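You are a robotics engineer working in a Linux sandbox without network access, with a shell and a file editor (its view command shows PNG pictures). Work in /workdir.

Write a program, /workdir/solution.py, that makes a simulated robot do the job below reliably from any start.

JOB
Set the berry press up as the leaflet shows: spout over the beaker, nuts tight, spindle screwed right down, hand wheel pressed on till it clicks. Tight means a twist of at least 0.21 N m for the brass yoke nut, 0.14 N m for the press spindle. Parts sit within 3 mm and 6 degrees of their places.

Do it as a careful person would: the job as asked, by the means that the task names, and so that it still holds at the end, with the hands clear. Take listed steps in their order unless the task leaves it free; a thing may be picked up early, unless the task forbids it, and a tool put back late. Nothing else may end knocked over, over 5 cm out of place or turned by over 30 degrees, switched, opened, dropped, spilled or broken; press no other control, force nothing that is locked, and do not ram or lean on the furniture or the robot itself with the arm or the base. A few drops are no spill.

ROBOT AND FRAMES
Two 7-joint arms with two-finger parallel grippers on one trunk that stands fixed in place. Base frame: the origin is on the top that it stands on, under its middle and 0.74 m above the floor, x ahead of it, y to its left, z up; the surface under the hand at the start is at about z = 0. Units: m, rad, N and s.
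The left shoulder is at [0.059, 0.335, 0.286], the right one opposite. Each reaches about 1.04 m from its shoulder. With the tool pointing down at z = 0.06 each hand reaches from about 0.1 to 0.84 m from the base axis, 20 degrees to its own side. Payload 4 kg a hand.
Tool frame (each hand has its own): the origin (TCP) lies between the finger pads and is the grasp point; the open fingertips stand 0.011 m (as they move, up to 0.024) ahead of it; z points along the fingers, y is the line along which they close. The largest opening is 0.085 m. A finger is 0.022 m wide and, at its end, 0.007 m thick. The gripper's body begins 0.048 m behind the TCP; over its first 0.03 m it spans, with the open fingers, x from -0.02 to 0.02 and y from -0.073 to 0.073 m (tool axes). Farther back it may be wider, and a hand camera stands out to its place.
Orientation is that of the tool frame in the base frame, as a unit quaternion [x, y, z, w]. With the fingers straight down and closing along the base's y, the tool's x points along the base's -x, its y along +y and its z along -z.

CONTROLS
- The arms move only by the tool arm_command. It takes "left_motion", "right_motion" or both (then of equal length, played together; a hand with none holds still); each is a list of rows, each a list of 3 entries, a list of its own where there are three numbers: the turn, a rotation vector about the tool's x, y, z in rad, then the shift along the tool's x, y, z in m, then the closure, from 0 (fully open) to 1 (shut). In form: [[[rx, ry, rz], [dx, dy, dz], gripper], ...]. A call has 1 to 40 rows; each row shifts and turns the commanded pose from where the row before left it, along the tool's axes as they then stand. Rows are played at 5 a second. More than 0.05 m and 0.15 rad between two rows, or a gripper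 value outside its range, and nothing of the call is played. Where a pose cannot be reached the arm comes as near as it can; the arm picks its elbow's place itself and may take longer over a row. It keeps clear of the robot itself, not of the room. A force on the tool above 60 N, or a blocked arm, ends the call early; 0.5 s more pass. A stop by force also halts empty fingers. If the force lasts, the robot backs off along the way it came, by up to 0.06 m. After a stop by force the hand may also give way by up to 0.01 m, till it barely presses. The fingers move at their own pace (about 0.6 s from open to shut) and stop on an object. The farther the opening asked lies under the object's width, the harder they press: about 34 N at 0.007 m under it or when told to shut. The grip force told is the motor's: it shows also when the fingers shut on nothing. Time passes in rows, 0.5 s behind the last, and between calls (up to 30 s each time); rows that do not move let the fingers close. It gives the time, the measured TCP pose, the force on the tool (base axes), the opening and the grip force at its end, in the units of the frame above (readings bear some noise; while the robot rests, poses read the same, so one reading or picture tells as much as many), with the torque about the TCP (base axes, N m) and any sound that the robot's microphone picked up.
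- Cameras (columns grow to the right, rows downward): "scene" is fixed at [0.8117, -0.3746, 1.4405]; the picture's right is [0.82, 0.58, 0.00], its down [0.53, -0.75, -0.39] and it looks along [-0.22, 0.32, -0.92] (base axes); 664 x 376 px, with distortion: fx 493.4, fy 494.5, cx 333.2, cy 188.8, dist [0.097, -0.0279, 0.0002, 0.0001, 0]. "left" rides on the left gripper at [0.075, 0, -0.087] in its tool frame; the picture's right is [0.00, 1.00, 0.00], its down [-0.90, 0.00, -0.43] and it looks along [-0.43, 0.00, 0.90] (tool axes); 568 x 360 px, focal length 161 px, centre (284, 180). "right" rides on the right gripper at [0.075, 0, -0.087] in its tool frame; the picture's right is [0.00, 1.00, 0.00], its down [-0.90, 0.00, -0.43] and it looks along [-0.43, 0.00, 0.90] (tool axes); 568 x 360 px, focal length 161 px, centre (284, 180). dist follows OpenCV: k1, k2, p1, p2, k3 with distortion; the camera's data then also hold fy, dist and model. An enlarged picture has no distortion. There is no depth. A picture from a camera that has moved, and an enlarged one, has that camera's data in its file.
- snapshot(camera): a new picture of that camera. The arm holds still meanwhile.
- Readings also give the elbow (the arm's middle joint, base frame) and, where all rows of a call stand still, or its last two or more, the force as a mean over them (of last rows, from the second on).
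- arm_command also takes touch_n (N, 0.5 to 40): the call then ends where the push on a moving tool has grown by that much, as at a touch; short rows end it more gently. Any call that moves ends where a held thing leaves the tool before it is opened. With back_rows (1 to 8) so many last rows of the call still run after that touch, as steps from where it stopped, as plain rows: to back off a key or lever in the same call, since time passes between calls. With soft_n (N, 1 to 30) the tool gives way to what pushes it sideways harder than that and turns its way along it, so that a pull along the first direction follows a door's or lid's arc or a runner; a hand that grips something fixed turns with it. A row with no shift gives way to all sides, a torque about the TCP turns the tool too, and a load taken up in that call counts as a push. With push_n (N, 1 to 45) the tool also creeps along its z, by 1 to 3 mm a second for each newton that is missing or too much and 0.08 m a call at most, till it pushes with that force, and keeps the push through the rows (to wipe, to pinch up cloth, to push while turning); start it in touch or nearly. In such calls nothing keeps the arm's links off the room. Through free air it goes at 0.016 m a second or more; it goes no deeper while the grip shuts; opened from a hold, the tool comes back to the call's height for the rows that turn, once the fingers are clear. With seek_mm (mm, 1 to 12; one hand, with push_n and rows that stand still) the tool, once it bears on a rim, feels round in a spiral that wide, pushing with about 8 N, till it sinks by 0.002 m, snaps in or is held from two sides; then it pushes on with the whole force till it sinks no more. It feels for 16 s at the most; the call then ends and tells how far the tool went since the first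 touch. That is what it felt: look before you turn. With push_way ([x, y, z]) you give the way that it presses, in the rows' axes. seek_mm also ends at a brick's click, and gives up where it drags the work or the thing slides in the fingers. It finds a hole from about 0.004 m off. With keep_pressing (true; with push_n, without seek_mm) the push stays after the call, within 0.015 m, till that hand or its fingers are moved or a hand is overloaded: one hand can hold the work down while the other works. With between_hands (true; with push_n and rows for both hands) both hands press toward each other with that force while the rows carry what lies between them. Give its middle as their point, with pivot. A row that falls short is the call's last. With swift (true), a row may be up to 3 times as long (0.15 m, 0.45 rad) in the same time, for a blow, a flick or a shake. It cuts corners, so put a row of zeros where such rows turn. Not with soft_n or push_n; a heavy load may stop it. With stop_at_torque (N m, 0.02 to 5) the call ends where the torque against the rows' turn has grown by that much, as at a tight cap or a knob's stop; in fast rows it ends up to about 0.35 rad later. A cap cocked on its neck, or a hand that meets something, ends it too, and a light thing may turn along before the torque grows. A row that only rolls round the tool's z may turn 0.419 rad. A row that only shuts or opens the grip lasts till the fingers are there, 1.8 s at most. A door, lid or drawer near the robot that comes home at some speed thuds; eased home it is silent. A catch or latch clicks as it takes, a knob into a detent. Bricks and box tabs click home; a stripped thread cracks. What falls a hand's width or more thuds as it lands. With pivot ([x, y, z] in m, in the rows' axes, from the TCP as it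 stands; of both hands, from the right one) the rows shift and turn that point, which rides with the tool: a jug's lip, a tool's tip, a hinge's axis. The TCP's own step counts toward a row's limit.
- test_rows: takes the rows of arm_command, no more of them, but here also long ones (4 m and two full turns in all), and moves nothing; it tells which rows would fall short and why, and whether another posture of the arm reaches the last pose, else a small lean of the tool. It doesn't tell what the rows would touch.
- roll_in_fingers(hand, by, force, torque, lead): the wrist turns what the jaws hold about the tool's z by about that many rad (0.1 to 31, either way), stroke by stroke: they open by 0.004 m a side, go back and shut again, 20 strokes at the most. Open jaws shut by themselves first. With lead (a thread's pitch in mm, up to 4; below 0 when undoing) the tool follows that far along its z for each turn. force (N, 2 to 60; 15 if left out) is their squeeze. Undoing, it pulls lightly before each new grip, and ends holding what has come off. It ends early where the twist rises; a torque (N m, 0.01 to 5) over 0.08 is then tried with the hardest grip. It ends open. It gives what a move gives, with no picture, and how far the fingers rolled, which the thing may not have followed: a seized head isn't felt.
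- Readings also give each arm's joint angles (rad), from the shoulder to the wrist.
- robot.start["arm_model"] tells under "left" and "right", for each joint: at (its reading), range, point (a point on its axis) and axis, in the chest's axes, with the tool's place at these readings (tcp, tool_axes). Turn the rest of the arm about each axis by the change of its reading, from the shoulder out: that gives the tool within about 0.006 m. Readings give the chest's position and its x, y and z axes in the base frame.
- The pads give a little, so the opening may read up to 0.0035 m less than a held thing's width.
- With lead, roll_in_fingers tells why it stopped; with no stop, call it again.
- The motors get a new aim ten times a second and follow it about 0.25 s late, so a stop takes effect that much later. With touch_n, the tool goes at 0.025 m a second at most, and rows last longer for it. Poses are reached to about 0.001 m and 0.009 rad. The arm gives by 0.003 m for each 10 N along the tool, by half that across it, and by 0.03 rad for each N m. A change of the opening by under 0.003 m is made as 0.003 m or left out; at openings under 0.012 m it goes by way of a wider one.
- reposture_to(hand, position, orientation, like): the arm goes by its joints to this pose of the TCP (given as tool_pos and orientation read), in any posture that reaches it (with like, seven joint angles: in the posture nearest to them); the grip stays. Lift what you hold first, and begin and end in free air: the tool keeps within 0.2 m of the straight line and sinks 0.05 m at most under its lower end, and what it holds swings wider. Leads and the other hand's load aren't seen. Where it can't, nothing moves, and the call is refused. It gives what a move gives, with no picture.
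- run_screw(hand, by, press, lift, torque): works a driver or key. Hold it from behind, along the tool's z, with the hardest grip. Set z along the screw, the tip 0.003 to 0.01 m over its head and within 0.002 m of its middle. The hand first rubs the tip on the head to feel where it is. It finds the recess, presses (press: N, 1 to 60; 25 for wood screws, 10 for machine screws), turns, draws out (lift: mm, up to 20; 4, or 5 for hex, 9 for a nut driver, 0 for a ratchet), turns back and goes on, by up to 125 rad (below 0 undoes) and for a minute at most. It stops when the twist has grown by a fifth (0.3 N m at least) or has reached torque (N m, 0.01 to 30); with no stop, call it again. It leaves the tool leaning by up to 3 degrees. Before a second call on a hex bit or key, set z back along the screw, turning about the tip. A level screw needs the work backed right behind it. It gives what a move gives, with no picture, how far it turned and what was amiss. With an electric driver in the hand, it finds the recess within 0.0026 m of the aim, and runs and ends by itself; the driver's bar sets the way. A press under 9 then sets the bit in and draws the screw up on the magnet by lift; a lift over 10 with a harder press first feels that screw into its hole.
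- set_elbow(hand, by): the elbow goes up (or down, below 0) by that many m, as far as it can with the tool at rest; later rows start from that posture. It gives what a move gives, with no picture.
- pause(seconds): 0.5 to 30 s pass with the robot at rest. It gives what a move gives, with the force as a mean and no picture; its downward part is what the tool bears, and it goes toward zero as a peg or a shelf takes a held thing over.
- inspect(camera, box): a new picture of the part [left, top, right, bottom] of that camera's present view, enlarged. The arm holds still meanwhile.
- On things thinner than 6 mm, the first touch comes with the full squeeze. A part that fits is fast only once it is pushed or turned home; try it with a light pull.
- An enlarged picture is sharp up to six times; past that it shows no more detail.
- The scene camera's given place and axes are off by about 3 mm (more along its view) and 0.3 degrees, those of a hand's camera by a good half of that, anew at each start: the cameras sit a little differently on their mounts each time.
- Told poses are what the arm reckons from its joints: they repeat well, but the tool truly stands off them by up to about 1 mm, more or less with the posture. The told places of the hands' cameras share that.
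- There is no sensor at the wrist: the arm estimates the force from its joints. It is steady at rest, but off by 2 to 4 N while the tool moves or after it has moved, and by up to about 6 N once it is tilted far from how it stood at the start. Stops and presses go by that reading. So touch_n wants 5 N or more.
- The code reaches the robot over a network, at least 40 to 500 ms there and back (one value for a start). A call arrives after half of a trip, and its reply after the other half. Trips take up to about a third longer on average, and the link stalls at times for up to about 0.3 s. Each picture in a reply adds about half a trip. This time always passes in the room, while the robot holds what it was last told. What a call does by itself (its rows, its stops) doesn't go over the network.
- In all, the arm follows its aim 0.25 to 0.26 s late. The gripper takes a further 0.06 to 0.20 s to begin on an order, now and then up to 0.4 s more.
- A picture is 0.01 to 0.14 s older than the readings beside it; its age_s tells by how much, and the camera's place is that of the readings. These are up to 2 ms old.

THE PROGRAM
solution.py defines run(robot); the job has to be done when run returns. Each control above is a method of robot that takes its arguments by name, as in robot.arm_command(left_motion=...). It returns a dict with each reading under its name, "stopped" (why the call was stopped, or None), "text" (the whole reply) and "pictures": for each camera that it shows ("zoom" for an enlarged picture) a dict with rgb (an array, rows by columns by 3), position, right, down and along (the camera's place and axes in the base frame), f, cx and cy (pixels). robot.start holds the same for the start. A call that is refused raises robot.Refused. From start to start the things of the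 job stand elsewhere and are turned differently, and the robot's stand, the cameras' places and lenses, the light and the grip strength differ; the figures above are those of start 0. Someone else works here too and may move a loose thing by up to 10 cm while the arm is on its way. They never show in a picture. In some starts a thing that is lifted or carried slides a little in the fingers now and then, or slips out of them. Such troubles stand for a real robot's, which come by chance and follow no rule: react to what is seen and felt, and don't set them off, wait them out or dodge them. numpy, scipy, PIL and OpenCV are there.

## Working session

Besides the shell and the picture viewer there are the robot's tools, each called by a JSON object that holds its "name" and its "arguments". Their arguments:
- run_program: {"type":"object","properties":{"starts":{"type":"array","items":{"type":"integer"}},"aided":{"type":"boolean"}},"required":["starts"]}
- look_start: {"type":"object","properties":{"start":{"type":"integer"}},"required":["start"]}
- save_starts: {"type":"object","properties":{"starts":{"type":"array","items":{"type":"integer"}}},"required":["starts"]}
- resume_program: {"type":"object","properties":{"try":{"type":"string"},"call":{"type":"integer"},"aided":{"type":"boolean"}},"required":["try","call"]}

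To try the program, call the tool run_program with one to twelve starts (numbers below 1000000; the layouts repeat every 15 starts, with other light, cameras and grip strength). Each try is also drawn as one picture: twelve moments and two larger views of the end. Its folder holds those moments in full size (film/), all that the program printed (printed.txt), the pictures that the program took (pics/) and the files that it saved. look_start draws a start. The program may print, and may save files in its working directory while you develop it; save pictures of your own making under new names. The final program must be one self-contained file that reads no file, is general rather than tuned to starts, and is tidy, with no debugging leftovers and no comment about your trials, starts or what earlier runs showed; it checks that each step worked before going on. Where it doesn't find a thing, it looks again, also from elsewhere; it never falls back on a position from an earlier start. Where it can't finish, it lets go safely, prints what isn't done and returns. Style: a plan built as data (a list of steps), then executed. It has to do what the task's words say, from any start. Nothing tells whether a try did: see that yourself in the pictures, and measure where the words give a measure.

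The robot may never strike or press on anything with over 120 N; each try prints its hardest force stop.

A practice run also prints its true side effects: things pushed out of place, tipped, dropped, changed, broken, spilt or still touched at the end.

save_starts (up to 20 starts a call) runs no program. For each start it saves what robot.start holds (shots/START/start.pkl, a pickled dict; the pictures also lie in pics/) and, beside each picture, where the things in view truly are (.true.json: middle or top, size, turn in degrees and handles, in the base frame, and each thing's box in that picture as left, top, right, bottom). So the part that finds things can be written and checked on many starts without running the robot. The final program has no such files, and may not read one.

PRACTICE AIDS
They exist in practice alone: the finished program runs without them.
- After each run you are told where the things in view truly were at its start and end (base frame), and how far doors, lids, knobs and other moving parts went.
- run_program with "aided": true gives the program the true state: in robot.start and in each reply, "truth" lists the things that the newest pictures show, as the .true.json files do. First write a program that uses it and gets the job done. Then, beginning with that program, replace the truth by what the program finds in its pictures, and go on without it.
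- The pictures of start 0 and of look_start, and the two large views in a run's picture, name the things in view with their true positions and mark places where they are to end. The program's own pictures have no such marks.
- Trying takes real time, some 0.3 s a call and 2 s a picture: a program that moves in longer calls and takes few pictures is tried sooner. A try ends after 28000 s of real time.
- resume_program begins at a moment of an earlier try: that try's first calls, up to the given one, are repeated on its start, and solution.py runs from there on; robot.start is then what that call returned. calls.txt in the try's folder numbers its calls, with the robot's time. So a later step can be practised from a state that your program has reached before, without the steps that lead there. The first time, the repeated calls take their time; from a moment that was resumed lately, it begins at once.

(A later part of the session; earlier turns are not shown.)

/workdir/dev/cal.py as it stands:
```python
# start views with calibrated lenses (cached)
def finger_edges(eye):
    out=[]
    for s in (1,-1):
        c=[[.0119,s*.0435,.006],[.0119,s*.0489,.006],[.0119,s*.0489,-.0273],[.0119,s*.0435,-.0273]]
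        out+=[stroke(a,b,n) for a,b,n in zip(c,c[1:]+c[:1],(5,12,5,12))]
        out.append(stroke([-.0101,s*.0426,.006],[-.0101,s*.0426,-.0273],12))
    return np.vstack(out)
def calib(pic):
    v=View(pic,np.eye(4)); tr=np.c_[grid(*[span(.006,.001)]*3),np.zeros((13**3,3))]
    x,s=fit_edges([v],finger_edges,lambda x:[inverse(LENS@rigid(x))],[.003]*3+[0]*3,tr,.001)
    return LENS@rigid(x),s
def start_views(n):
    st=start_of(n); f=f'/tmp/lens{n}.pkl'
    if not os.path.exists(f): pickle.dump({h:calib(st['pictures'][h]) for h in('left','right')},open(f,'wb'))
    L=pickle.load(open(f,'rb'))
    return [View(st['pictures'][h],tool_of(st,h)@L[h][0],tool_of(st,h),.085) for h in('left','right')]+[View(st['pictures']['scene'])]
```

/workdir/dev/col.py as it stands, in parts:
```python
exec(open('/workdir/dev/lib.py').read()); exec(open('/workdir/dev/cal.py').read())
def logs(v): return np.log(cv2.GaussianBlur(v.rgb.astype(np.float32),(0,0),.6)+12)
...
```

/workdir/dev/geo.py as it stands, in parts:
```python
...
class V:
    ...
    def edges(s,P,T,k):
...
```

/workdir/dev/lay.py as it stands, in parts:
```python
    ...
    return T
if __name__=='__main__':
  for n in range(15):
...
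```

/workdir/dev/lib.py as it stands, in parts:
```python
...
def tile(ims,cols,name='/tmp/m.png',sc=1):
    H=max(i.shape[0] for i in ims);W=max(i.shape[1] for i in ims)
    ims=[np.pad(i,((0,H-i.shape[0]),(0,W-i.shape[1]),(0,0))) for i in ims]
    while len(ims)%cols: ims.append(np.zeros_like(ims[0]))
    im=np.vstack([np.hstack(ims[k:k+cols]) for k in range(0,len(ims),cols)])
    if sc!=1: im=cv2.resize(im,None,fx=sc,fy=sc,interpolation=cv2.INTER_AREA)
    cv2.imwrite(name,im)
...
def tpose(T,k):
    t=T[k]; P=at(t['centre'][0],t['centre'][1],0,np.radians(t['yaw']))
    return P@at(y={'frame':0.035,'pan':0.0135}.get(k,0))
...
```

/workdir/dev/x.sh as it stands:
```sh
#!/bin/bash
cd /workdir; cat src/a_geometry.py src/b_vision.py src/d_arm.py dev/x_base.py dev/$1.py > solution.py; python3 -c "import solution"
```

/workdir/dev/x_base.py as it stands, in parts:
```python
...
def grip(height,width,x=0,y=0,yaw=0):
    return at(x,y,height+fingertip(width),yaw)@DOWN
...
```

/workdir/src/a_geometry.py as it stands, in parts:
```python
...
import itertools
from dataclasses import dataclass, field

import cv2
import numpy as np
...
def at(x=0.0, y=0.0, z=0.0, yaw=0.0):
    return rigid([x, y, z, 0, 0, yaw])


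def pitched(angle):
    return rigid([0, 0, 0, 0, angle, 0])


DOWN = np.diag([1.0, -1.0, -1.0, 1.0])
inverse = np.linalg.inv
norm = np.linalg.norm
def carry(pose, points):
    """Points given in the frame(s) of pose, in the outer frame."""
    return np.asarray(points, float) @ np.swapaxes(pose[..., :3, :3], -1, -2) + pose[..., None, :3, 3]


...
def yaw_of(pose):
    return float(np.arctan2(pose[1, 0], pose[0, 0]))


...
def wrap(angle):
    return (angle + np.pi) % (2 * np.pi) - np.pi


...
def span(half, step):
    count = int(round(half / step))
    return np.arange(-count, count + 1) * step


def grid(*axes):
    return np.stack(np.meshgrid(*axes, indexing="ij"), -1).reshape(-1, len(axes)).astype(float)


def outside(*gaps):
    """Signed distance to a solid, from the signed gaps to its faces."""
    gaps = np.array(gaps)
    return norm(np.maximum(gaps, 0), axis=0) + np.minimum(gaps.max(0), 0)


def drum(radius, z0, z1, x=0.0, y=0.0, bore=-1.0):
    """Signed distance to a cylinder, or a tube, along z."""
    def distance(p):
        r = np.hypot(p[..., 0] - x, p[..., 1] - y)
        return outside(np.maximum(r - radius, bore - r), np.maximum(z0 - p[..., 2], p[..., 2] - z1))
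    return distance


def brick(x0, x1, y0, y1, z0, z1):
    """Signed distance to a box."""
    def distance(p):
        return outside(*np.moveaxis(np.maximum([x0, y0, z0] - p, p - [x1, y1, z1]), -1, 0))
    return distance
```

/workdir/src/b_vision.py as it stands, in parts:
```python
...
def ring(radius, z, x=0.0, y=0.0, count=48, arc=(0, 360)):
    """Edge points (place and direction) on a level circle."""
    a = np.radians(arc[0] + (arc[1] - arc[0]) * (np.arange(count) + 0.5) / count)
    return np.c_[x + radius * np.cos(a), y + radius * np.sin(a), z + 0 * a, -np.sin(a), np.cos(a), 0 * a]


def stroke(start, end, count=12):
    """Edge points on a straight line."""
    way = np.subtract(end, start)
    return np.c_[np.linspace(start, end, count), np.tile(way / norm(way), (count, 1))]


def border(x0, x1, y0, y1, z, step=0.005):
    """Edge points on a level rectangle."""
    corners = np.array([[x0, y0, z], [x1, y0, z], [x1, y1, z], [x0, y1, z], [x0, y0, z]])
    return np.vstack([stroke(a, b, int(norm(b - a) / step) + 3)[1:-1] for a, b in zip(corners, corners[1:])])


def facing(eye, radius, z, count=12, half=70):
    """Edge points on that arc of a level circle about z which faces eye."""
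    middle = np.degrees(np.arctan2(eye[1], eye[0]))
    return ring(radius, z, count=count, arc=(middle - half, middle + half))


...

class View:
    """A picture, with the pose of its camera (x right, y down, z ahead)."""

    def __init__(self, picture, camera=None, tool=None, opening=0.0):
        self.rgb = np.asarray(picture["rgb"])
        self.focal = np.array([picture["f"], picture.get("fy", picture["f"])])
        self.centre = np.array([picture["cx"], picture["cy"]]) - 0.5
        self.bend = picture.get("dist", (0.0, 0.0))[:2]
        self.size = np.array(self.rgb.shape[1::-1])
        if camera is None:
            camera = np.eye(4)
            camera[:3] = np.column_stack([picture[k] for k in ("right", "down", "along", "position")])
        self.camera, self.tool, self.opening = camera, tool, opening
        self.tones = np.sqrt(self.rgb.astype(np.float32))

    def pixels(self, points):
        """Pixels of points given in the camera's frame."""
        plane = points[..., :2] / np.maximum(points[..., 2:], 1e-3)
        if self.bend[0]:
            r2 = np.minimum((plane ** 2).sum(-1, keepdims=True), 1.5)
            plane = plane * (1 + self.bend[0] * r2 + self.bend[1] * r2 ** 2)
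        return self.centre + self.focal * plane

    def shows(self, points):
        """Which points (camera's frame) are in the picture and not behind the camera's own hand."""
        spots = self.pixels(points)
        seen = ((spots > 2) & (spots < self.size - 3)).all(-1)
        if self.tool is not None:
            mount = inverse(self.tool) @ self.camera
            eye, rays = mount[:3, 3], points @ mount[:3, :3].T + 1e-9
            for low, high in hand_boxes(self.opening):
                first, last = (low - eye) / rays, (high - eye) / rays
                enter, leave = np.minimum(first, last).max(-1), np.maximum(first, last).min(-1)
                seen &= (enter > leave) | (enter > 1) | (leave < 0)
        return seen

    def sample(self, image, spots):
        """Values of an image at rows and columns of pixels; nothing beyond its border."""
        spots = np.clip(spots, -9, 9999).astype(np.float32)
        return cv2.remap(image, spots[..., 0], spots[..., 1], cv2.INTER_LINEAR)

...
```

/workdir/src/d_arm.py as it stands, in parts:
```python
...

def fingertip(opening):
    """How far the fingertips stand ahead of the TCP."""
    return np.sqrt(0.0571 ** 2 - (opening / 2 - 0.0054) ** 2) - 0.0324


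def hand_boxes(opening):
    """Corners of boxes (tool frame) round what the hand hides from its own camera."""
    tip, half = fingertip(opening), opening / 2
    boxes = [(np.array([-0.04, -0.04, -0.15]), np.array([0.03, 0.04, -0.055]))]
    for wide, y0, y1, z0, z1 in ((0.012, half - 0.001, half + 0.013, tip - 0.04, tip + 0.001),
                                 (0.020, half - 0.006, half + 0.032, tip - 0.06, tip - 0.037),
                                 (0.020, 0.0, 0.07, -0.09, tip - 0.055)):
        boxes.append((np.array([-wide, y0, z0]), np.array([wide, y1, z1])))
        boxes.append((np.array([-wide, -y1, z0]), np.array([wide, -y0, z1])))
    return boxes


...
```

View /tmp/m.png

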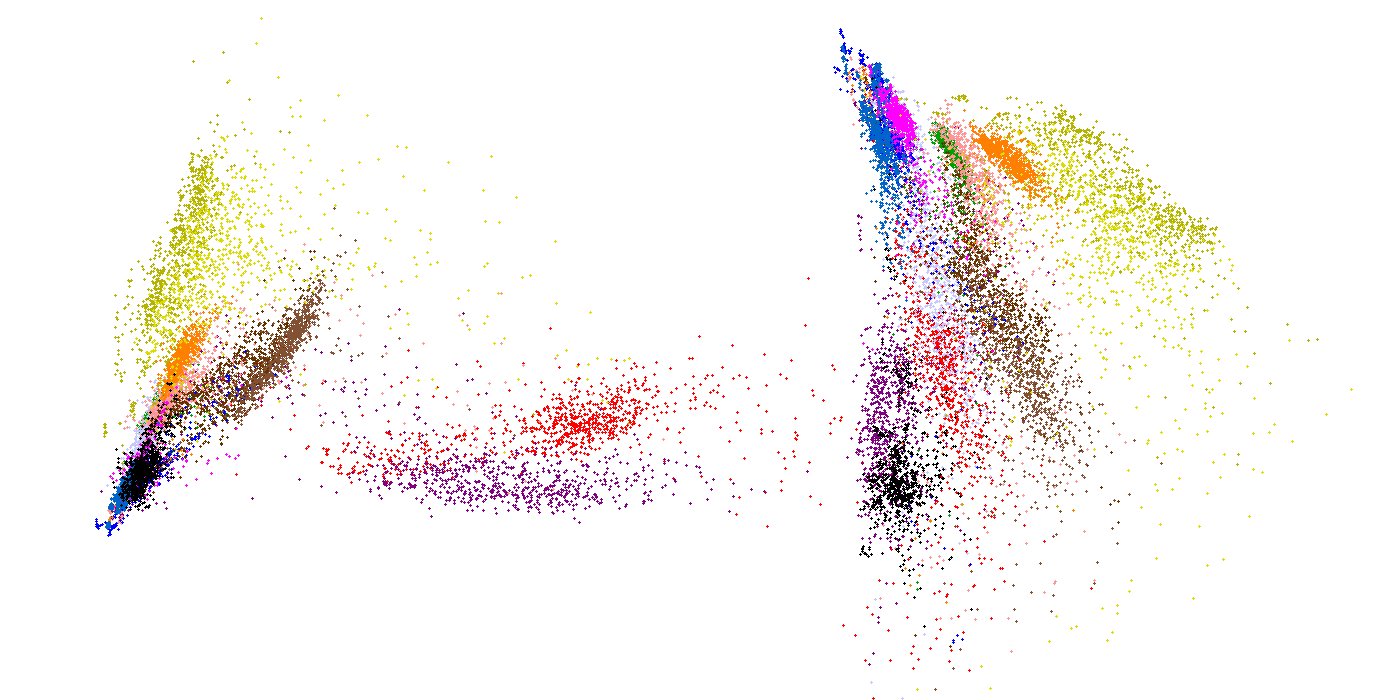

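```bash
cd /workdir; python3 - <<'E'
s=open('src/b_vision.py').read()
i=s.index('def facing'); j=s.index('class View')
s=s[:i]+'''def facing(eye, radius, z, count=12):
    """Edge points on that arc of a level circle about z which faces eye."""
    middle = np.degrees(np.arctan2(eye[1], eye[0]))
    half = 0.85 * np.degrees(np.arccos(min(1.0, radius / np.hypot(eye[0], eye[1]))))
    return ring(radius, z, count=count if half > 35 else 0, arc=(middle - half, middle + half))


def flanks(eye, radius, z0, z1, count=10, x=0.0):
    """Edge points on the outline of a cylinder along z, as it looks from eye."""
    off = np.arccos(min(1.0, radius / np.hypot(eye[0] - x, eye[1])))
    sides = np.arctan2(eye[1], eye[0] - x) + np.array([-off, off])
    return np.vstack([stroke([x + radius * np.cos(a), radius * np.sin(a), z0],
                             [x + radius * np.cos(a), radius * np.sin(a), z1], count if off > 0.6 else 0)
                      for a in sides])


'''+s[j:]
s=s.replace('''    def __init__(self, picture, camera=None, tool=None, opening=0.0):''','''    def __init__(self, picture, camera=None, tool=None, opening=0.0, screens=()):''')
s=s.replace('''        self.camera, self.tool, self.opening = camera, tool, opening
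''','''        self.camera, self.tool, self.opening, self.screens = camera, tool, opening, screens
''')
s=s.replace('''and not behind the camera's own hand."""''','''and not behind the hand or a screen."""''')
s=s.replace('''                seen &= (enter > leave) | (enter > 1) | (leave < 0)
        return seen
''','''                seen &= (enter > leave) | (enter > 1) | (leave < 0)
        for thing in self.screens:
            seen &= ~thing.hides(self.camera[:3, 3], carry(self.camera, points))
        return seen
''')
open('src/b_vision.py','w').write(s)
E
cat > src/c_parts.py <<'E'
# ---------------------------------------------------------------------------------------------
# The parts: their shapes, their looks and how they can be held
# ---------------------------------------------------------------------------------------------

POST_X = 0.078
BEAKER_Y = -0.088
TILTS = np.radians([0, 3, -3, 10, -10, 20, -20, 30, -30, 38, -38, 45, -45, 52, -52])
ALL_ROUND = np.radians(np.arange(0, 360, 15))


def fingertip(opening):
    """How far the fingertips stand ahead of the TCP."""
    return np.sqrt(0.0571 ** 2 - (opening / 2 - 0.0054) ** 2) - 0.0324


@dataclass
class Grip:
    """The tool's pose in a part's frame, the width gripped, and the opening before and after."""
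    pose: np.ndarray
    width: float
    gap: float
    cost: float = 0.0
    seats: bool = True


def pinches(height, width, gap, y=0.0, yaws=(0,), tilts=TILTS, **more):
    """Grips from above, upright or tilted, whose pads come down to height."""
    return [Grip(at(yaw=yaw) @ at(0, y, height + 0.008 * np.cos(tilt) + 0.011 * abs(np.sin(tilt)), flip)
                 @ pitched(tilt) @ DOWN @ at(z=0.008 - fingertip(width)), width, gap, abs(tilt), **more)
            for tilt in tilts for yaw in yaws for flip in ((0, np.pi) if y else (0,))]


def disc(radius, bore=0.0):
    points = grid(span(radius, 0.002), span(radius, 0.002))
    return points[(norm(points, axis=1) <= radius) & (norm(points, axis=1) >= bore)]


def patch(x0, x1, y0, y1, mirrored=(1, 1)):
    points = grid(np.arange(x0, x1 + 1e-6, 0.002), np.arange(y0, y1 + 1e-6, 0.002))
    return np.vstack([points, points * mirrored])


@dataclass(eq=False)
class Kind:
    """A kind of thing.

    solids: signed distances that fill it. edges(eye): its edge points as they look from eye.
    looks: the colours that it shows from above, as (colours, height, points).
    turns: the yaws that leave it as it is.
    """
    name: str
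    radius: float
    height: float
    solids: list
    edges: object = None
    looks: list = field(default_factory=list)
    turns: np.ndarray = field(default_factory=lambda: np.zeros(1))
    grips: list = field(default_factory=list)

    @property
    def round(self):
        return len(self.turns) > 4

    def distance(self, points):
        return np.min([solid(points) for solid in self.solids], axis=0)

    @cached_property
    def balls(self):
        """Balls (x, y, z, radius) that fill it."""
        points = grid(span(self.radius, 0.003), span(self.radius, 0.003), np.arange(0.003, self.height, 0.003))
        depth = -self.distance(points)
        points, sizes, balls = points[depth > 0], np.maximum(depth[depth > 0], 0.003), []
        while len(points):
            best = sizes.argmax()
            balls.append([*points[best], sizes[best]])
            apart = norm(points - points[best], axis=1) > sizes[best] + 0.009
            points, sizes = points[apart], sizes[apart]
        return np.array(balls)


@dataclass(eq=False)
class Thing:
    kind: Kind
    pose: np.ndarray
    fitted: bool = False

    def distance(self, points):
        return self.kind.distance((points - self.pose[:3, 3]) @ self.pose[:3, :3])

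    def hides(self, eye, points):
        """Which points lie behind it, seen from eye."""
        rays = (points - eye) / norm(points - eye, axis=-1, keepdims=True)
        far = norm(self.pose[:3, 3] - eye) + span(self.kind.radius + self.kind.height, 0.004)
        far = np.clip(far[:, None], 0, norm(points - eye, axis=-1) - 0.006)
        return (self.distance(eye + far[..., None] * rays) < 0.002).any(0)

    def corners(self, border=0.0):
        wide = self.kind.radius + border
        return carry(self.pose, grid([-wide, wide], [-wide, wide], [0, self.kind.height]))


def base_edges(eye):
    sides = [stroke([s * x0, y0, 0.0135], [s * x1, y1, 0.0135], 10) for s in (1, -1)
             for x0, y0, x1, y1 in ((0.094, -0.044, 0.094, 0.05), (0.04, -0.048, 0.09, -0.048),
                                    (0.04, 0.054, 0.09, 0.054), (0.0353, -0.054, 0.0353, -0.12))]
    return np.vstack([*sides, stroke([-0.031, -0.124, 0.0135], [0.031, -0.124, 0.0135], 10)])


def ring_edges(eye):
    return np.vstack([ring(0.0279, 0.0224, y=BEAKER_Y), ring(0.0306, 0.0224, y=BEAKER_Y)])


def pedestal_edges(eye):
    return np.vstack([ring(0.0456, 0.086), ring(0.0404, 0.086)])


def stud_edges(eye, sides=(1, -1)):
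    return np.vstack([edges for x in POST_X * np.array(sides) for edges in (
        ring(0.003, 0.2315, x, count=14), flanks(eye, 0.004, 0.219, 0.229, 6, x))])


def post_edges(eye):
    return np.vstack([edges for x in (POST_X, -POST_X) for edges in (
        ring(0.007, 0.2005, x, count=16), flanks(eye, 0.007, 0.15, 0.197, 8, x))])


def pan_edges(eye):
    spout = [stroke([x, -0.06, 0.023], [x, -0.08, 0.020], 14) for x in (-0.0108, 0.0108)]
    return np.vstack([ring(0.0555, 0.0305, arc=(-70, 250)), ring(0.0525, 0.0305, arc=(-70, 250)), *spout])


def yoke_edges(eye):
    holes = [ring(0.0048, 0.016, x, count=14) for x in (POST_X, -POST_X)]
    return np.vstack([border(-0.0955, 0.0955, -0.0145, 0.0145, 0.0155, 0.007), *holes, bush_edges(eye)])


def bush_edges(eye):
    return np.vstack([ring(0.0145, 0.022, count=24), ring(0.0095, 0.022, count=24)])


def spindle_edges(eye):
    arcs = [facing(eye, r, z, 7) for r, z in ((0.0055, 0.003), (0.0138, 0.078), (0.0138, 0.0935), (0.0115, 0.096))]
    return np.vstack([flanks(eye, 0.0055, 0.004, 0.027), flanks(eye, 0.0138, 0.079, 0.093, 7), *arcs])


def head_edges(eye):
    return np.vstack([ring(0.0115, 0.096, count=24), ring(0.0138, 0.0935, count=24),
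                      flanks(eye, 0.0138, 0.079, 0.093, 5), facing(eye, 0.0138, 0.078, 8)])


def leaflet_point(x, share):
    """The point of the leaflet's sheet that lies a share of the way up."""
    return [x, -0.0965 + 0.15 * share, 0.265 * share]


def leaflet_row(colours, share, x0, x1):
    _, y, z = leaflet_point(0, share)
    return colours, z, patch(x0, x1, y - 0.004, y + 0.004)


def leaflet_edges(eye):
    uprights = [stroke(leaflet_point(x, 0.05), leaflet_point(x, 0.95), 20) for x in (-0.21, 0.21)]
    levels = [stroke(leaflet_point(-0.2, share), leaflet_point(0.2, share), 30) for share in (0, 1)]
    return np.vstack(uprights + levels)


def leaflet_wedge(p):
    return outside(abs(p[..., 0]) - 0.21, p[..., 2] - 0.265, 0.492 * p[..., 2] - 0.87 * (p[..., 1] + 0.0965)) - 0.004


def wall_behind(p):
    return 0.1 - p[..., 1]


INK = "red brown black brass wood"
GROUND = "table shade"

LEAFLET = Kind(
    "leaflet", 0.23, 0.265, [leaflet_wedge, wall_behind], leaflet_edges,
    [(GROUND, 0.0, patch(-0.2, 0.2, -0.125, -0.11)), (GROUND, 0.0, patch(0.225, 0.24, -0.09, -0.03, (-1, 1))),
     leaflet_row("pale", 0.03, -0.2, 0.2), leaflet_row("pale", 0.32, -0.2, 0.08), leaflet_row("pale", 0.93, 0, 0.2),
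     leaflet_row(INK, 0.2, 0.02, 0.19), leaflet_row(INK, 0.4, -0.18, 0.17), leaflet_row(INK, 0.68, -0.17, 0.17)])

FRAME = Kind(
    "press frame", 0.13, 0.2315,
    [brick(-0.095, 0.095, -0.05, 0.055, 0, 0.015), brick(-0.036, 0.036, -0.125, 0, 0, 0.015),
     drum(0.031, 0, 0.0225, y=BEAKER_Y), drum(0.025, 0, 0.07), drum(0.046, 0.066, 0.086),
     *[drum(radius, 0, top, x) for x in (POST_X, -POST_X) for radius, top in ((0.007, 0.2005), (0.004, 0.2315))]],
    lambda eye: np.vstack([base_edges(eye), ring_edges(eye)[::2], pedestal_edges(eye)[::2]]),
    [("red", 0.014, patch(0.05, 0.09, -0.044, 0.05, (-1, 1))), ("red", 0.014, patch(-0.03, 0.03, -0.12, -0.05)),
     ("red", 0.086, disc(0.042)), (GROUND, 0.0, patch(0.046, 0.09, -0.12, -0.06, (-1, 1))),
     (GROUND, 0.0, patch(0.104, 0.116, -0.045, 0.05, (-1, 1)))])

HOLDER = Kind(
    "spindle holder", 0.057, 0.04, [brick(-0.04, 0.04, -0.04, 0.04, 0, 0.01), drum(0.016, 0, 0.04)],
    lambda eye: np.vstack([border(-0.04, 0.04, -0.04, 0.04, 0.01), ring(0.016, 0.04, count=24)]),
    [("brown", 0.01, patch(-0.036, 0.036, 0.02, 0.036, (1, -1))),
     ("brown", 0.01, patch(0.02, 0.036, -0.036, 0.036, (-1, 1))),
     (GROUND, 0.0, np.vstack([patch(-0.04, 0.04, 0.046, 0.052, (1, -1)), patch(0.046, 0.052, -0.04, 0.04, (-1, 1))]))],
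    np.radians([0, 90, 180, 270]))

BEAKER = Kind(
    "beaker", 0.025, 0.055, [drum(0.025, 0, 0.055)],
    lambda eye: np.vstack([ring(0.025, 0.055), ring(0.0217, 0.055), flanks(eye, 0.025, 0.005, 0.05)]),
    [("pale", 0.055, disc(0.026, 0.02)), ("pale shade", 0.055, disc(0.02)), ("shade", 0.045, disc(0.014)),
     (GROUND, 0.0, disc(0.05, 0.038))],
    ALL_ROUND, pinches(0.028, 0.0497, 0.072))

PAN = Kind(
    "juice pan", 0.083, 0.031,
    [drum(0.0555, 0, 0.0305, bore=0.052), drum(0.0555, 0, 0.011), brick(-0.011, 0.011, -0.082, -0.05, 0.008, 0.023)],
    pan_edges,
    [("pale", 0.02, disc(0.035)), ("pale", 0.025, disc(0.054, 0.04)), ("pale", 0.02, patch(-0.008, 0.008, -0.08, -0.06)),
     (GROUND, 0.0, disc(0.078, 0.066))],
    grips=pinches(0.013, 0.0037, 0.02, 0.0545)
    + pinches(0.013, 0.0037, 0.02, 0.0545, np.radians([-120, -60, 60, 120]), seats=False))

BASKET = Kind(
    "basket", 0.042, 0.075, [drum(0.042, 0, 0.075, bore=0.037), drum(0.04, 0, 0.05)],
    lambda eye: np.vstack([ring(0.0411, 0.075), ring(0.0372, 0.075), flanks(eye, 0.0413, 0.005, 0.07)]),
    [("red", 0.052, disc(0.022)), ("wood table brown", 0.075, disc(0.042, 0.036)), ("brown wood", 0.06, disc(0.04, 0.03)),
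     (GROUND, 0.0, disc(0.07, 0.056))],
    ALL_ROUND, pinches(0.055, 0.006, 0.022, 0.0392, tilts=TILTS[:9]))

PLATE = Kind(
    "press plate", 0.036, 0.028, [drum(0.036, 0, 0.012), drum(0.011, 0, 0.028)],
    lambda eye: np.vstack([ring(0.036, 0.012), ring(0.011, 0.026, count=20), ring(0.009, 0.028, count=20)]),
    [("wood", 0.012, disc(0.033, 0.022)), ("wood", 0.016, disc(0.02)), (GROUND, 0.0, disc(0.052, 0.042))],
    ALL_ROUND, pinches(0.014, 0.0221, 0.036))

BLOCK = Kind(
    "pressure block", 0.019, 0.0304, [drum(0.019, 0, 0.0304)],
    lambda eye: np.vstack([ring(0.019, 0.03, count=36), ring(0.01, 0.0304, count=24),
                           flanks(eye, 0.019, 0.003, 0.027, 6), facing(eye, 0.019, 0.0, 8)]),
    [("brown", 0.026, disc(0.019, 0.012)), ("pale", 0.03, disc(0.008)), (GROUND, 0.0, disc(0.04, 0.03))],
    ALL_ROUND, pinches(0.01, 0.0375, 0.056))

YOKE = Kind(
    "yoke", 0.097, 0.022, [brick(-0.096, 0.096, -0.015, 0.015, 0, 0.016), drum(0.0145, 0, 0.022)], yoke_edges,
    [("red", 0.016, patch(0.02, 0.092, -0.01, 0.01)), ("red", 0.016, patch(-0.092, -0.02, -0.01, 0.01)),
     ("brass", 0.022, disc(0.014, 0.008)), (GROUND, 0.0, patch(-0.09, 0.09, 0.024, 0.032, (1, -1)))],
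    np.radians([0, 180]), pinches(0.003, 0.0299, 0.05))

NUT = Kind(
    "nut", 0.0145, 0.017, [drum(0.0145, 0, 0.017)],
    lambda eye: np.vstack([ring(0.0145, 0.017, count=36), ring(0.0044, 0.017, count=16),
                           flanks(eye, 0.0145, 0.002, 0.015, 4), facing(eye, 0.0145, 0.0, 8)]),
    [("brass", 0.014, disc(0.013, 0.006)), (GROUND, 0.0, disc(0.03, 0.022))],
    ALL_ROUND, pinches(0.004, 0.0293, 0.048))

WHEEL = Kind(
    "hand wheel", 0.047, 0.027, [drum(0.047, 0, 0.01), drum(0.021, 0, 0.027)],
    lambda eye: np.vstack([ring(0.047, 0.0093), ring(0.04, 0.01), ring(0.021, 0.024, count=24),
                           ring(0.018, 0.027, count=24)]),
    [("black", 0.01, disc(0.047, 0.04)), ("black", 0.024, disc(0.02)), ("shade table", 0.005, disc(0.038, 0.026)),
     (GROUND, 0.0, disc(0.064, 0.054))],
    ALL_ROUND, pinches(0.012, 0.0416, 0.06))

HEAD_GRIPS = [Grip(at(z=0.086) @ pitched(angle) @ DOWN @ at(x=0.004, z=0.007 - fingertip(0.0276)), 0.0276, 0.044,
                   abs(angle - np.pi / 4)) for angle in np.radians([45, 35, 55, 25, 65])]
SHAFT_GRIPS = [Grip(at(z=station) @ pitched(np.pi / 2) @ grip.pose, grip.width, grip.gap, grip.cost, seats=False)
               for station in (0.058, 0.045) for grip in pinches(-0.004, 0.0131, 0.028, yaws=(0, np.pi))]
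SPINDLE = Kind(
    "spindle", 0.014, 0.096, [drum(0.007, 0, 0.08), drum(0.014, 0.078, 0.096)], spindle_edges,
    [("pale", 0.012, patch(0.004, 0.076, -0.004, 0.004)), ("pale", 0.016, patch(0.08, 0.094, -0.011, 0.011)),
     ("table shade brown", 0.004, patch(0.0, 0.07, 0.013, 0.019)),
     ("table shade brown", 0.004, patch(0.0, 0.07, -0.019, -0.013)),
     ("table shade brown", 0.004, np.vstack([patch(-0.016, -0.008, -0.01, 0.01), patch(0.106, 0.114, -0.01, 0.01)]))],
    ALL_ROUND, HEAD_GRIPS + SHAFT_GRIPS)
LYING = at(z=0.0062) @ pitched(np.radians(84.5)) @ at(yaw=np.pi)

ROBOT_FEET = Kind("robot", 0.4, 2.0, [drum(0.06, 0, 0.12), drum(0.045, 0, 2.0),
                                      drum(0.055, 0, 0.34, 0.06, 0.33), drum(0.055, 0, 0.34, 0.06, -0.33)])


E
cat > src/e_survey.py <<'E'
# ---------------------------------------------------------------------------------------------
# Finding things by their colours
# ---------------------------------------------------------------------------------------------

# Mean and spread of log(red / green), log(green / blue) and log(brightness), less the table's.
COLOURS = {
    "table": ((0.0, 0.005, -0.03), (0.02, 0.04, 0.12)),
    "shade": ((0.005, 0.01, -0.45), (0.03, 0.06, 0.22)),
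    "wood": ((0.07, 0.14, -0.08), (0.03, 0.055, 0.16)),
    "brass": ((0.1, 0.45, -0.2), (0.08, 0.16, 0.25)),
    "brown": ((0.27, 0.14, -0.75), (0.09, 0.1, 0.3)),
    "red": ((0.85, -0.05, -0.85), (0.28, 0.1, 0.33)),
    "pale": ((-0.04, -0.14, 0.0), (0.025, 0.055, 0.25)),
    "black": ((-0.02, -0.12, -1.45), (0.05, 0.09, 0.35)),
}
BUFF = np.array([0.085, 0.235, 5.2])
CELL = 0.004


def colour_shares(view):
    """For each pixel, how likely each of COLOURS is; all zero where the hand is in the way."""
    logs = np.log(cv2.GaussianBlur(view.rgb.astype(np.float32), (0, 0), 0.6) + 12)
    tints = np.dstack([logs[..., 0] - logs[..., 1], logs[..., 1] - logs[..., 2], logs.mean(2)])
    ground = carry(inverse(view.camera), grid(np.arange(0.1, 1.0, 0.008), span(0.4, 0.008), [0]))
    samples = view.sample(tints, view.pixels(ground[view.shows(ground)])[None])[0]
    table = BUFF
    for width in (2.5, 1.5, 1, 1, 1):
        weights = np.exp(-0.5 * (((samples - table) / (width * np.array([0.02, 0.025, 0.12]))) ** 2).sum(1))
        table = (weights @ samples + 1e-3 * table) / (weights.sum() + 1e-3)
    tints -= table.astype(np.float32)
    odds = np.dstack([(1 + (((tints - np.float32(mean)) / np.float32(spread)) ** 2).sum(2) / 8) ** -5.5
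                      / np.prod(spread) ** 0.5 for mean, spread in COLOURS.values()])
    coarse = grid(np.arange(2.5, view.size[1] - 3, 3), np.arange(2.5, view.size[0] - 3, 3))[:, ::-1]
    rays = np.c_[(coarse - view.centre) / view.focal, np.ones(len(coarse))]
    free = view.shows(rays).reshape(len(np.unique(coarse[:, 1])), -1) | (view.tool is None)
    free = cv2.resize(free.astype(np.float32), tuple(view.size.tolist()))
    return (odds / odds.sum(2, keepdims=True) * free[..., None]).astype(np.float32)


class Survey:
    """Plans of the table's colours at any height, drawn from several views."""

    def __init__(self, views):
        self.views = views
        self.shares = [colour_shares(view) for view in views]
        self.cells = np.stack(np.meshgrid(np.arange(-0.1, 1.2, CELL), span(0.72, CELL), indexing="ij"), -1)
        self.plans = {}

    def plan(self, colours, z):
        z = round(z / CELL) * CELL
        if z not in self.plans:
            points = np.dstack([self.cells, np.full(self.cells.shape[:2], z)])
            total = 0.0
            for view, shares in zip(self.views, self.shares):
                seen = carry(inverse(view.camera), points)
                spots = view.pixels(seen)
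                total = total + (np.dstack([view.sample(half, spots) for half in np.dsplit(shares, 2)])
                                 / norm(seen, axis=-1, keepdims=True).astype(np.float32))
            self.plans[z] = total / (total.sum(2, keepdims=True) + 0.3)
        return sum(self.plans[z][..., list(COLOURS).index(name)] for name in colours.split())

    def match(self, kind):
        """For each cell, how well the kind's looks fit there at best, and at which yaw."""
        plans = [self.plan(colours, z) for colours, z, _ in kind.looks]
        period = 2 * np.pi / (1 if kind is SPINDLE else len(kind.turns))
        yaws = np.arange(0, period, np.radians(7.5)) if period > 1 else [0.0]
        best, best_yaw = np.zeros((2, *self.cells.shape[:2]))
        for yaw in yaws:
            score = 1.0
            for plan, (_, _, points) in zip(plans, kind.looks):
                spots = np.round(points @ at(yaw=yaw)[:2, :2].T / CELL).astype(int)
                half = abs(spots).max()
                kernel = np.zeros((2 * half + 1, 2 * half + 1), np.float32)
                np.add.at(kernel, tuple((spots + half).T), 1 / len(spots))
                score = score * (cv2.filter2D(plan, -1, kernel, borderType=cv2.BORDER_CONSTANT) + 0.002)
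            best_yaw[score > best] = yaw
            best = np.maximum(best, score)
        return best ** (1 / len(plans)), best_yaw

    def find(self, kind, others, count=1):
        """The likeliest poses of a kind on the table beside the other things, with their scores."""
        scores, yaws = self.match(kind)
        ground = np.dstack([self.cells, np.full(scores.shape, 0.008)])
        for other in others:
            if {kind, other.kind} != {SPINDLE, HOLDER}:
                scores[other.distance(ground) < 0.005] = 0
        found = []
        for _ in range(count):
            cell = np.unravel_index(scores.argmax(), scores.shape)
            pose = at(*self.cells[cell], yaw=yaws[cell])
            found.append((pose @ LYING if kind is SPINDLE else pose, scores[cell]))
            scores[norm(self.cells - self.cells[cell], axis=2) < 0.028] = 0
        return found


E
python3 - <<'E'
s=open('/workdir/src/a_geometry.py').read()
s=s.replace('from dataclasses import dataclass, field\n','from dataclasses import dataclass, field\nfrom functools import cached_property\n')
open('/workdir/src/a_geometry.py','w').write(s)
s=open('/workdir/src/d_arm.py').read()
i=s.index('def fingertip'); j=s.index('def hand_boxes')
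open('/workdir/src/d_arm.py','w').write(s[:i]+s[j:])
E
cat > dev/sv.py <<'E'
exec(open('/workdir/dev/lib.py').read()); exec(open('/workdir/dev/cal.py').read())
import time
KS=dict(leaflet=LEAFLET,frame=FRAME,yoke=YOKE,basket=BASKET,wheel=WHEEL,pan=PAN,holder=HOLDER,plate=PLATE,block=BLOCK,beaker=BEAKER,nut=NUT,nut2=NUT,spindle=SPINDLE)
def check(n,views):
    T=truth_of(n%15); S=Survey(views); things=[Thing(ROBOT_FEET,np.eye(4))]; out=f'{n:2d} '
    for k,K in KS.items():
        (P,s),(P2,s2)=S.find(K,things,2); things.append(Thing(K,P))
        c=carry(P,[[0,0,.048]])[0] if K is SPINDLE else P[:3,3]
        e=min(norm(c[:2]-tpose(T,q)[:2,3]) for q in (('nut','nut2') if K is NUT else (k,)))
        a=0 if K.round else np.degrees(wrap((yaw_of(P)-yaw_of(tpose(T,k)))*len(K.turns))/len(K.turns))
        bad=e>.014 or abs(a)>12
        out+=f"{k[:3]} {s*100:2.0f}/{s2*100:2.0f} {e*1000:2.0f}{'!!' if bad else '  '}"+(f'({a:.0f})' if abs(a)>8 else '')
    print(out,flush=True); return S
if __name__=='__main__':
  for n in map(int,sys.argv[1:]):
    t=time.time(); S=check(n,start_views(n))
  print(time.time()-t)
E
python3 dev/sv.py $(seq 0 14)
```

```text
 0 lea 51/48 12  fra 80/70  5  yok 59/28  3  bas 68/44  2  whe 48/40  5  pan 61/60 29!!(-178)hol 82/54  1  pla 69/53  4  blo 63/35  1  bea 64/50  3  nut 78/77  1  nut 77/44  1  spi 73/67  5  
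 1 lea 42/41 734!!(-180)fra 76/67  4  yok 53/28  6  bas 60/46  1  whe 52/39  4  pan 69/66  6  hol 74/51  4  pla 73/54  2  blo 67/39  3  bea 62/51  4  nut 79/55  2  nut 55/45  2  spi 72/66  4  
 2 lea 56/51  2  fra 80/71  5  yok 73/34  4  bas 64/42  2  whe 55/51  5  pan 68/66  8  hol 86/55  0  pla 31/28 27!!blo 69/32  4  bea 67/66 153!!nut 79/68  8  nut 68/46  3  spi 75/66  1  
 3 lea 51/47  8  fra 78/69  4  yok 70/34  1  bas 72/47  1  whe 63/51  2  pan 71/65 10  hol 83/55  0  pla 75/56  4  blo 73/35  3  bea 66/57  2  nut 73/72  4  nut 72/44  4  spi 77/65  2  
 4 lea 46/43  1  fra 81/73  5  yok 58/28  3  bas 66/44  1  whe 61/50  2  pan 85/74  8  hol 83/55  3  pla 66/49  5  blo 76/42  2  bea 69/59  2  nut 80/80  3  nut 80/45  2  spi 77/68  4  
 5 lea 49/46  4  fra 77/70  5  yok 64/36  1  bas 57/41  3  whe 51/40  9  pan 61/61 25!!(12)hol 82/55  6  pla 74/53  6  blo 61/37  4  bea 66/47  2  nut 64/60  4  nut 60/46  3  spi 64/63 380!!
 6 lea 52/46  4  fra 78/69  1  yok 76/30  4  bas 68/45  3  whe 60/48  1  pan 71/68  9!!(-24)hol 76/52  0  pla 75/49  3  blo 68/35  4  bea 66/55  3  nut 84/70  0  nut 70/48  4  spi 70/66  4  
 7 lea 48/46  1  fra 74/69  5  yok 61/32  0  bas 63/43  1  whe 51/42  1  pan 52/51 718!!(171)hol 70/51  4  pla 72/55  5  blo 60/37  2  bea 57/47  1  nut 65/50  2  nut 50/41  9  spi 65/64 16!!
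 8 lea 53/49  2  fra 75/68  4  yok 64/31  0  bas 68/47  0  whe 46/42  2  pan 67/59  8  hol 74/56  4  pla 70/52  1  blo 57/42  2  bea 67/46  1  nut 71/55  1  nut 55/51  3  spi 66/63  2  
 9 lea 50/46  7  fra 81/71  2  yok 82/38  1  bas 58/49  4  whe 43/39 35!!pan 78/71  6  hol 73/52  3  pla 74/53  3  blo 72/40  2  bea 63/56  1  nut 75/61  3  nut 61/45  1  spi 66/66 325!!
10 lea 51/46  2  fra 83/74  7  yok 63/29  1  bas 69/48  4  whe 58/46 11  pan 70/67  8  hol 66/50  1  pla 73/50  2  blo 58/38  2  bea 55/52  1  nut 75/74  1  nut 74/45  1  spi 70/65 10  
11 lea 54/50  2  fra 85/75  6  yok 77/43  2  bas 65/43  2  whe 56/48  1  pan 78/64  2  hol 88/58  2  pla 50/36  5  blo 60/35  3  bea 66/62  4  nut 73/44  6  nut 46/44 14!!spi 73/66  3  
12 lea 51/46  0  fra 87/75  2  yok 73/36  1  bas 72/46  1  whe 54/50  3  pan 63/62 359!!(103)hol 83/53  2  pla 64/48  8  blo 77/35  2  bea 68/62  5  nut 84/71  4  nut 71/51  0  spi 74/67  4  
13 lea 52/50  4  fra 70/62  3  yok 39/27  4  bas 62/46  1  whe 51/40  3  pan 66/61  7  hol 75/51  4  pla 75/55  1  blo 64/36  3  bea 74/49  2  nut 64/56  4  nut 56/45  6  spi 66/65 141!!
14 lea 44/43  9  fra 77/68  4  yok 68/32  3  bas 72/47  2  whe 55/44  0  pan 70/62  7  hol 63/50  4  pla 55/49  2  blo 60/35  2  bea 67/57  1  nut 64/53  3  nut 53/41  3  spi 64/61 532!!
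7.069596529006958
```

```bash
cd /workdir; cat >> dev/sv.py <<'E'
PAL=np.array([(150,190,200),(90,110,120),(0,140,255),(0,255,255),(20,60,130),(0,0,255),(255,255,255),(0,0,0)],np.float32)
def paint(sh): return (sh@PAL+(1-sh.sum(2,keepdims=True))*np.array([200,80,0])).clip(0,255).astype(np.uint8)
E
python3 - <<'E'
__name__='x'
exec(open('/workdir/dev/sv.py').read())
ims=[]
for n in (1,9,14):
    S=Survey(start_views(n)); S.plan('red',.012)
    ims+=[paint(s) for s in S.shares[::2]]+[cv2.resize(paint(S.plans[.012])[::-1,::-1],None,fx=1.15,fy=1.15)]
tile(ims,3)
E
```

```text
(no output)
```

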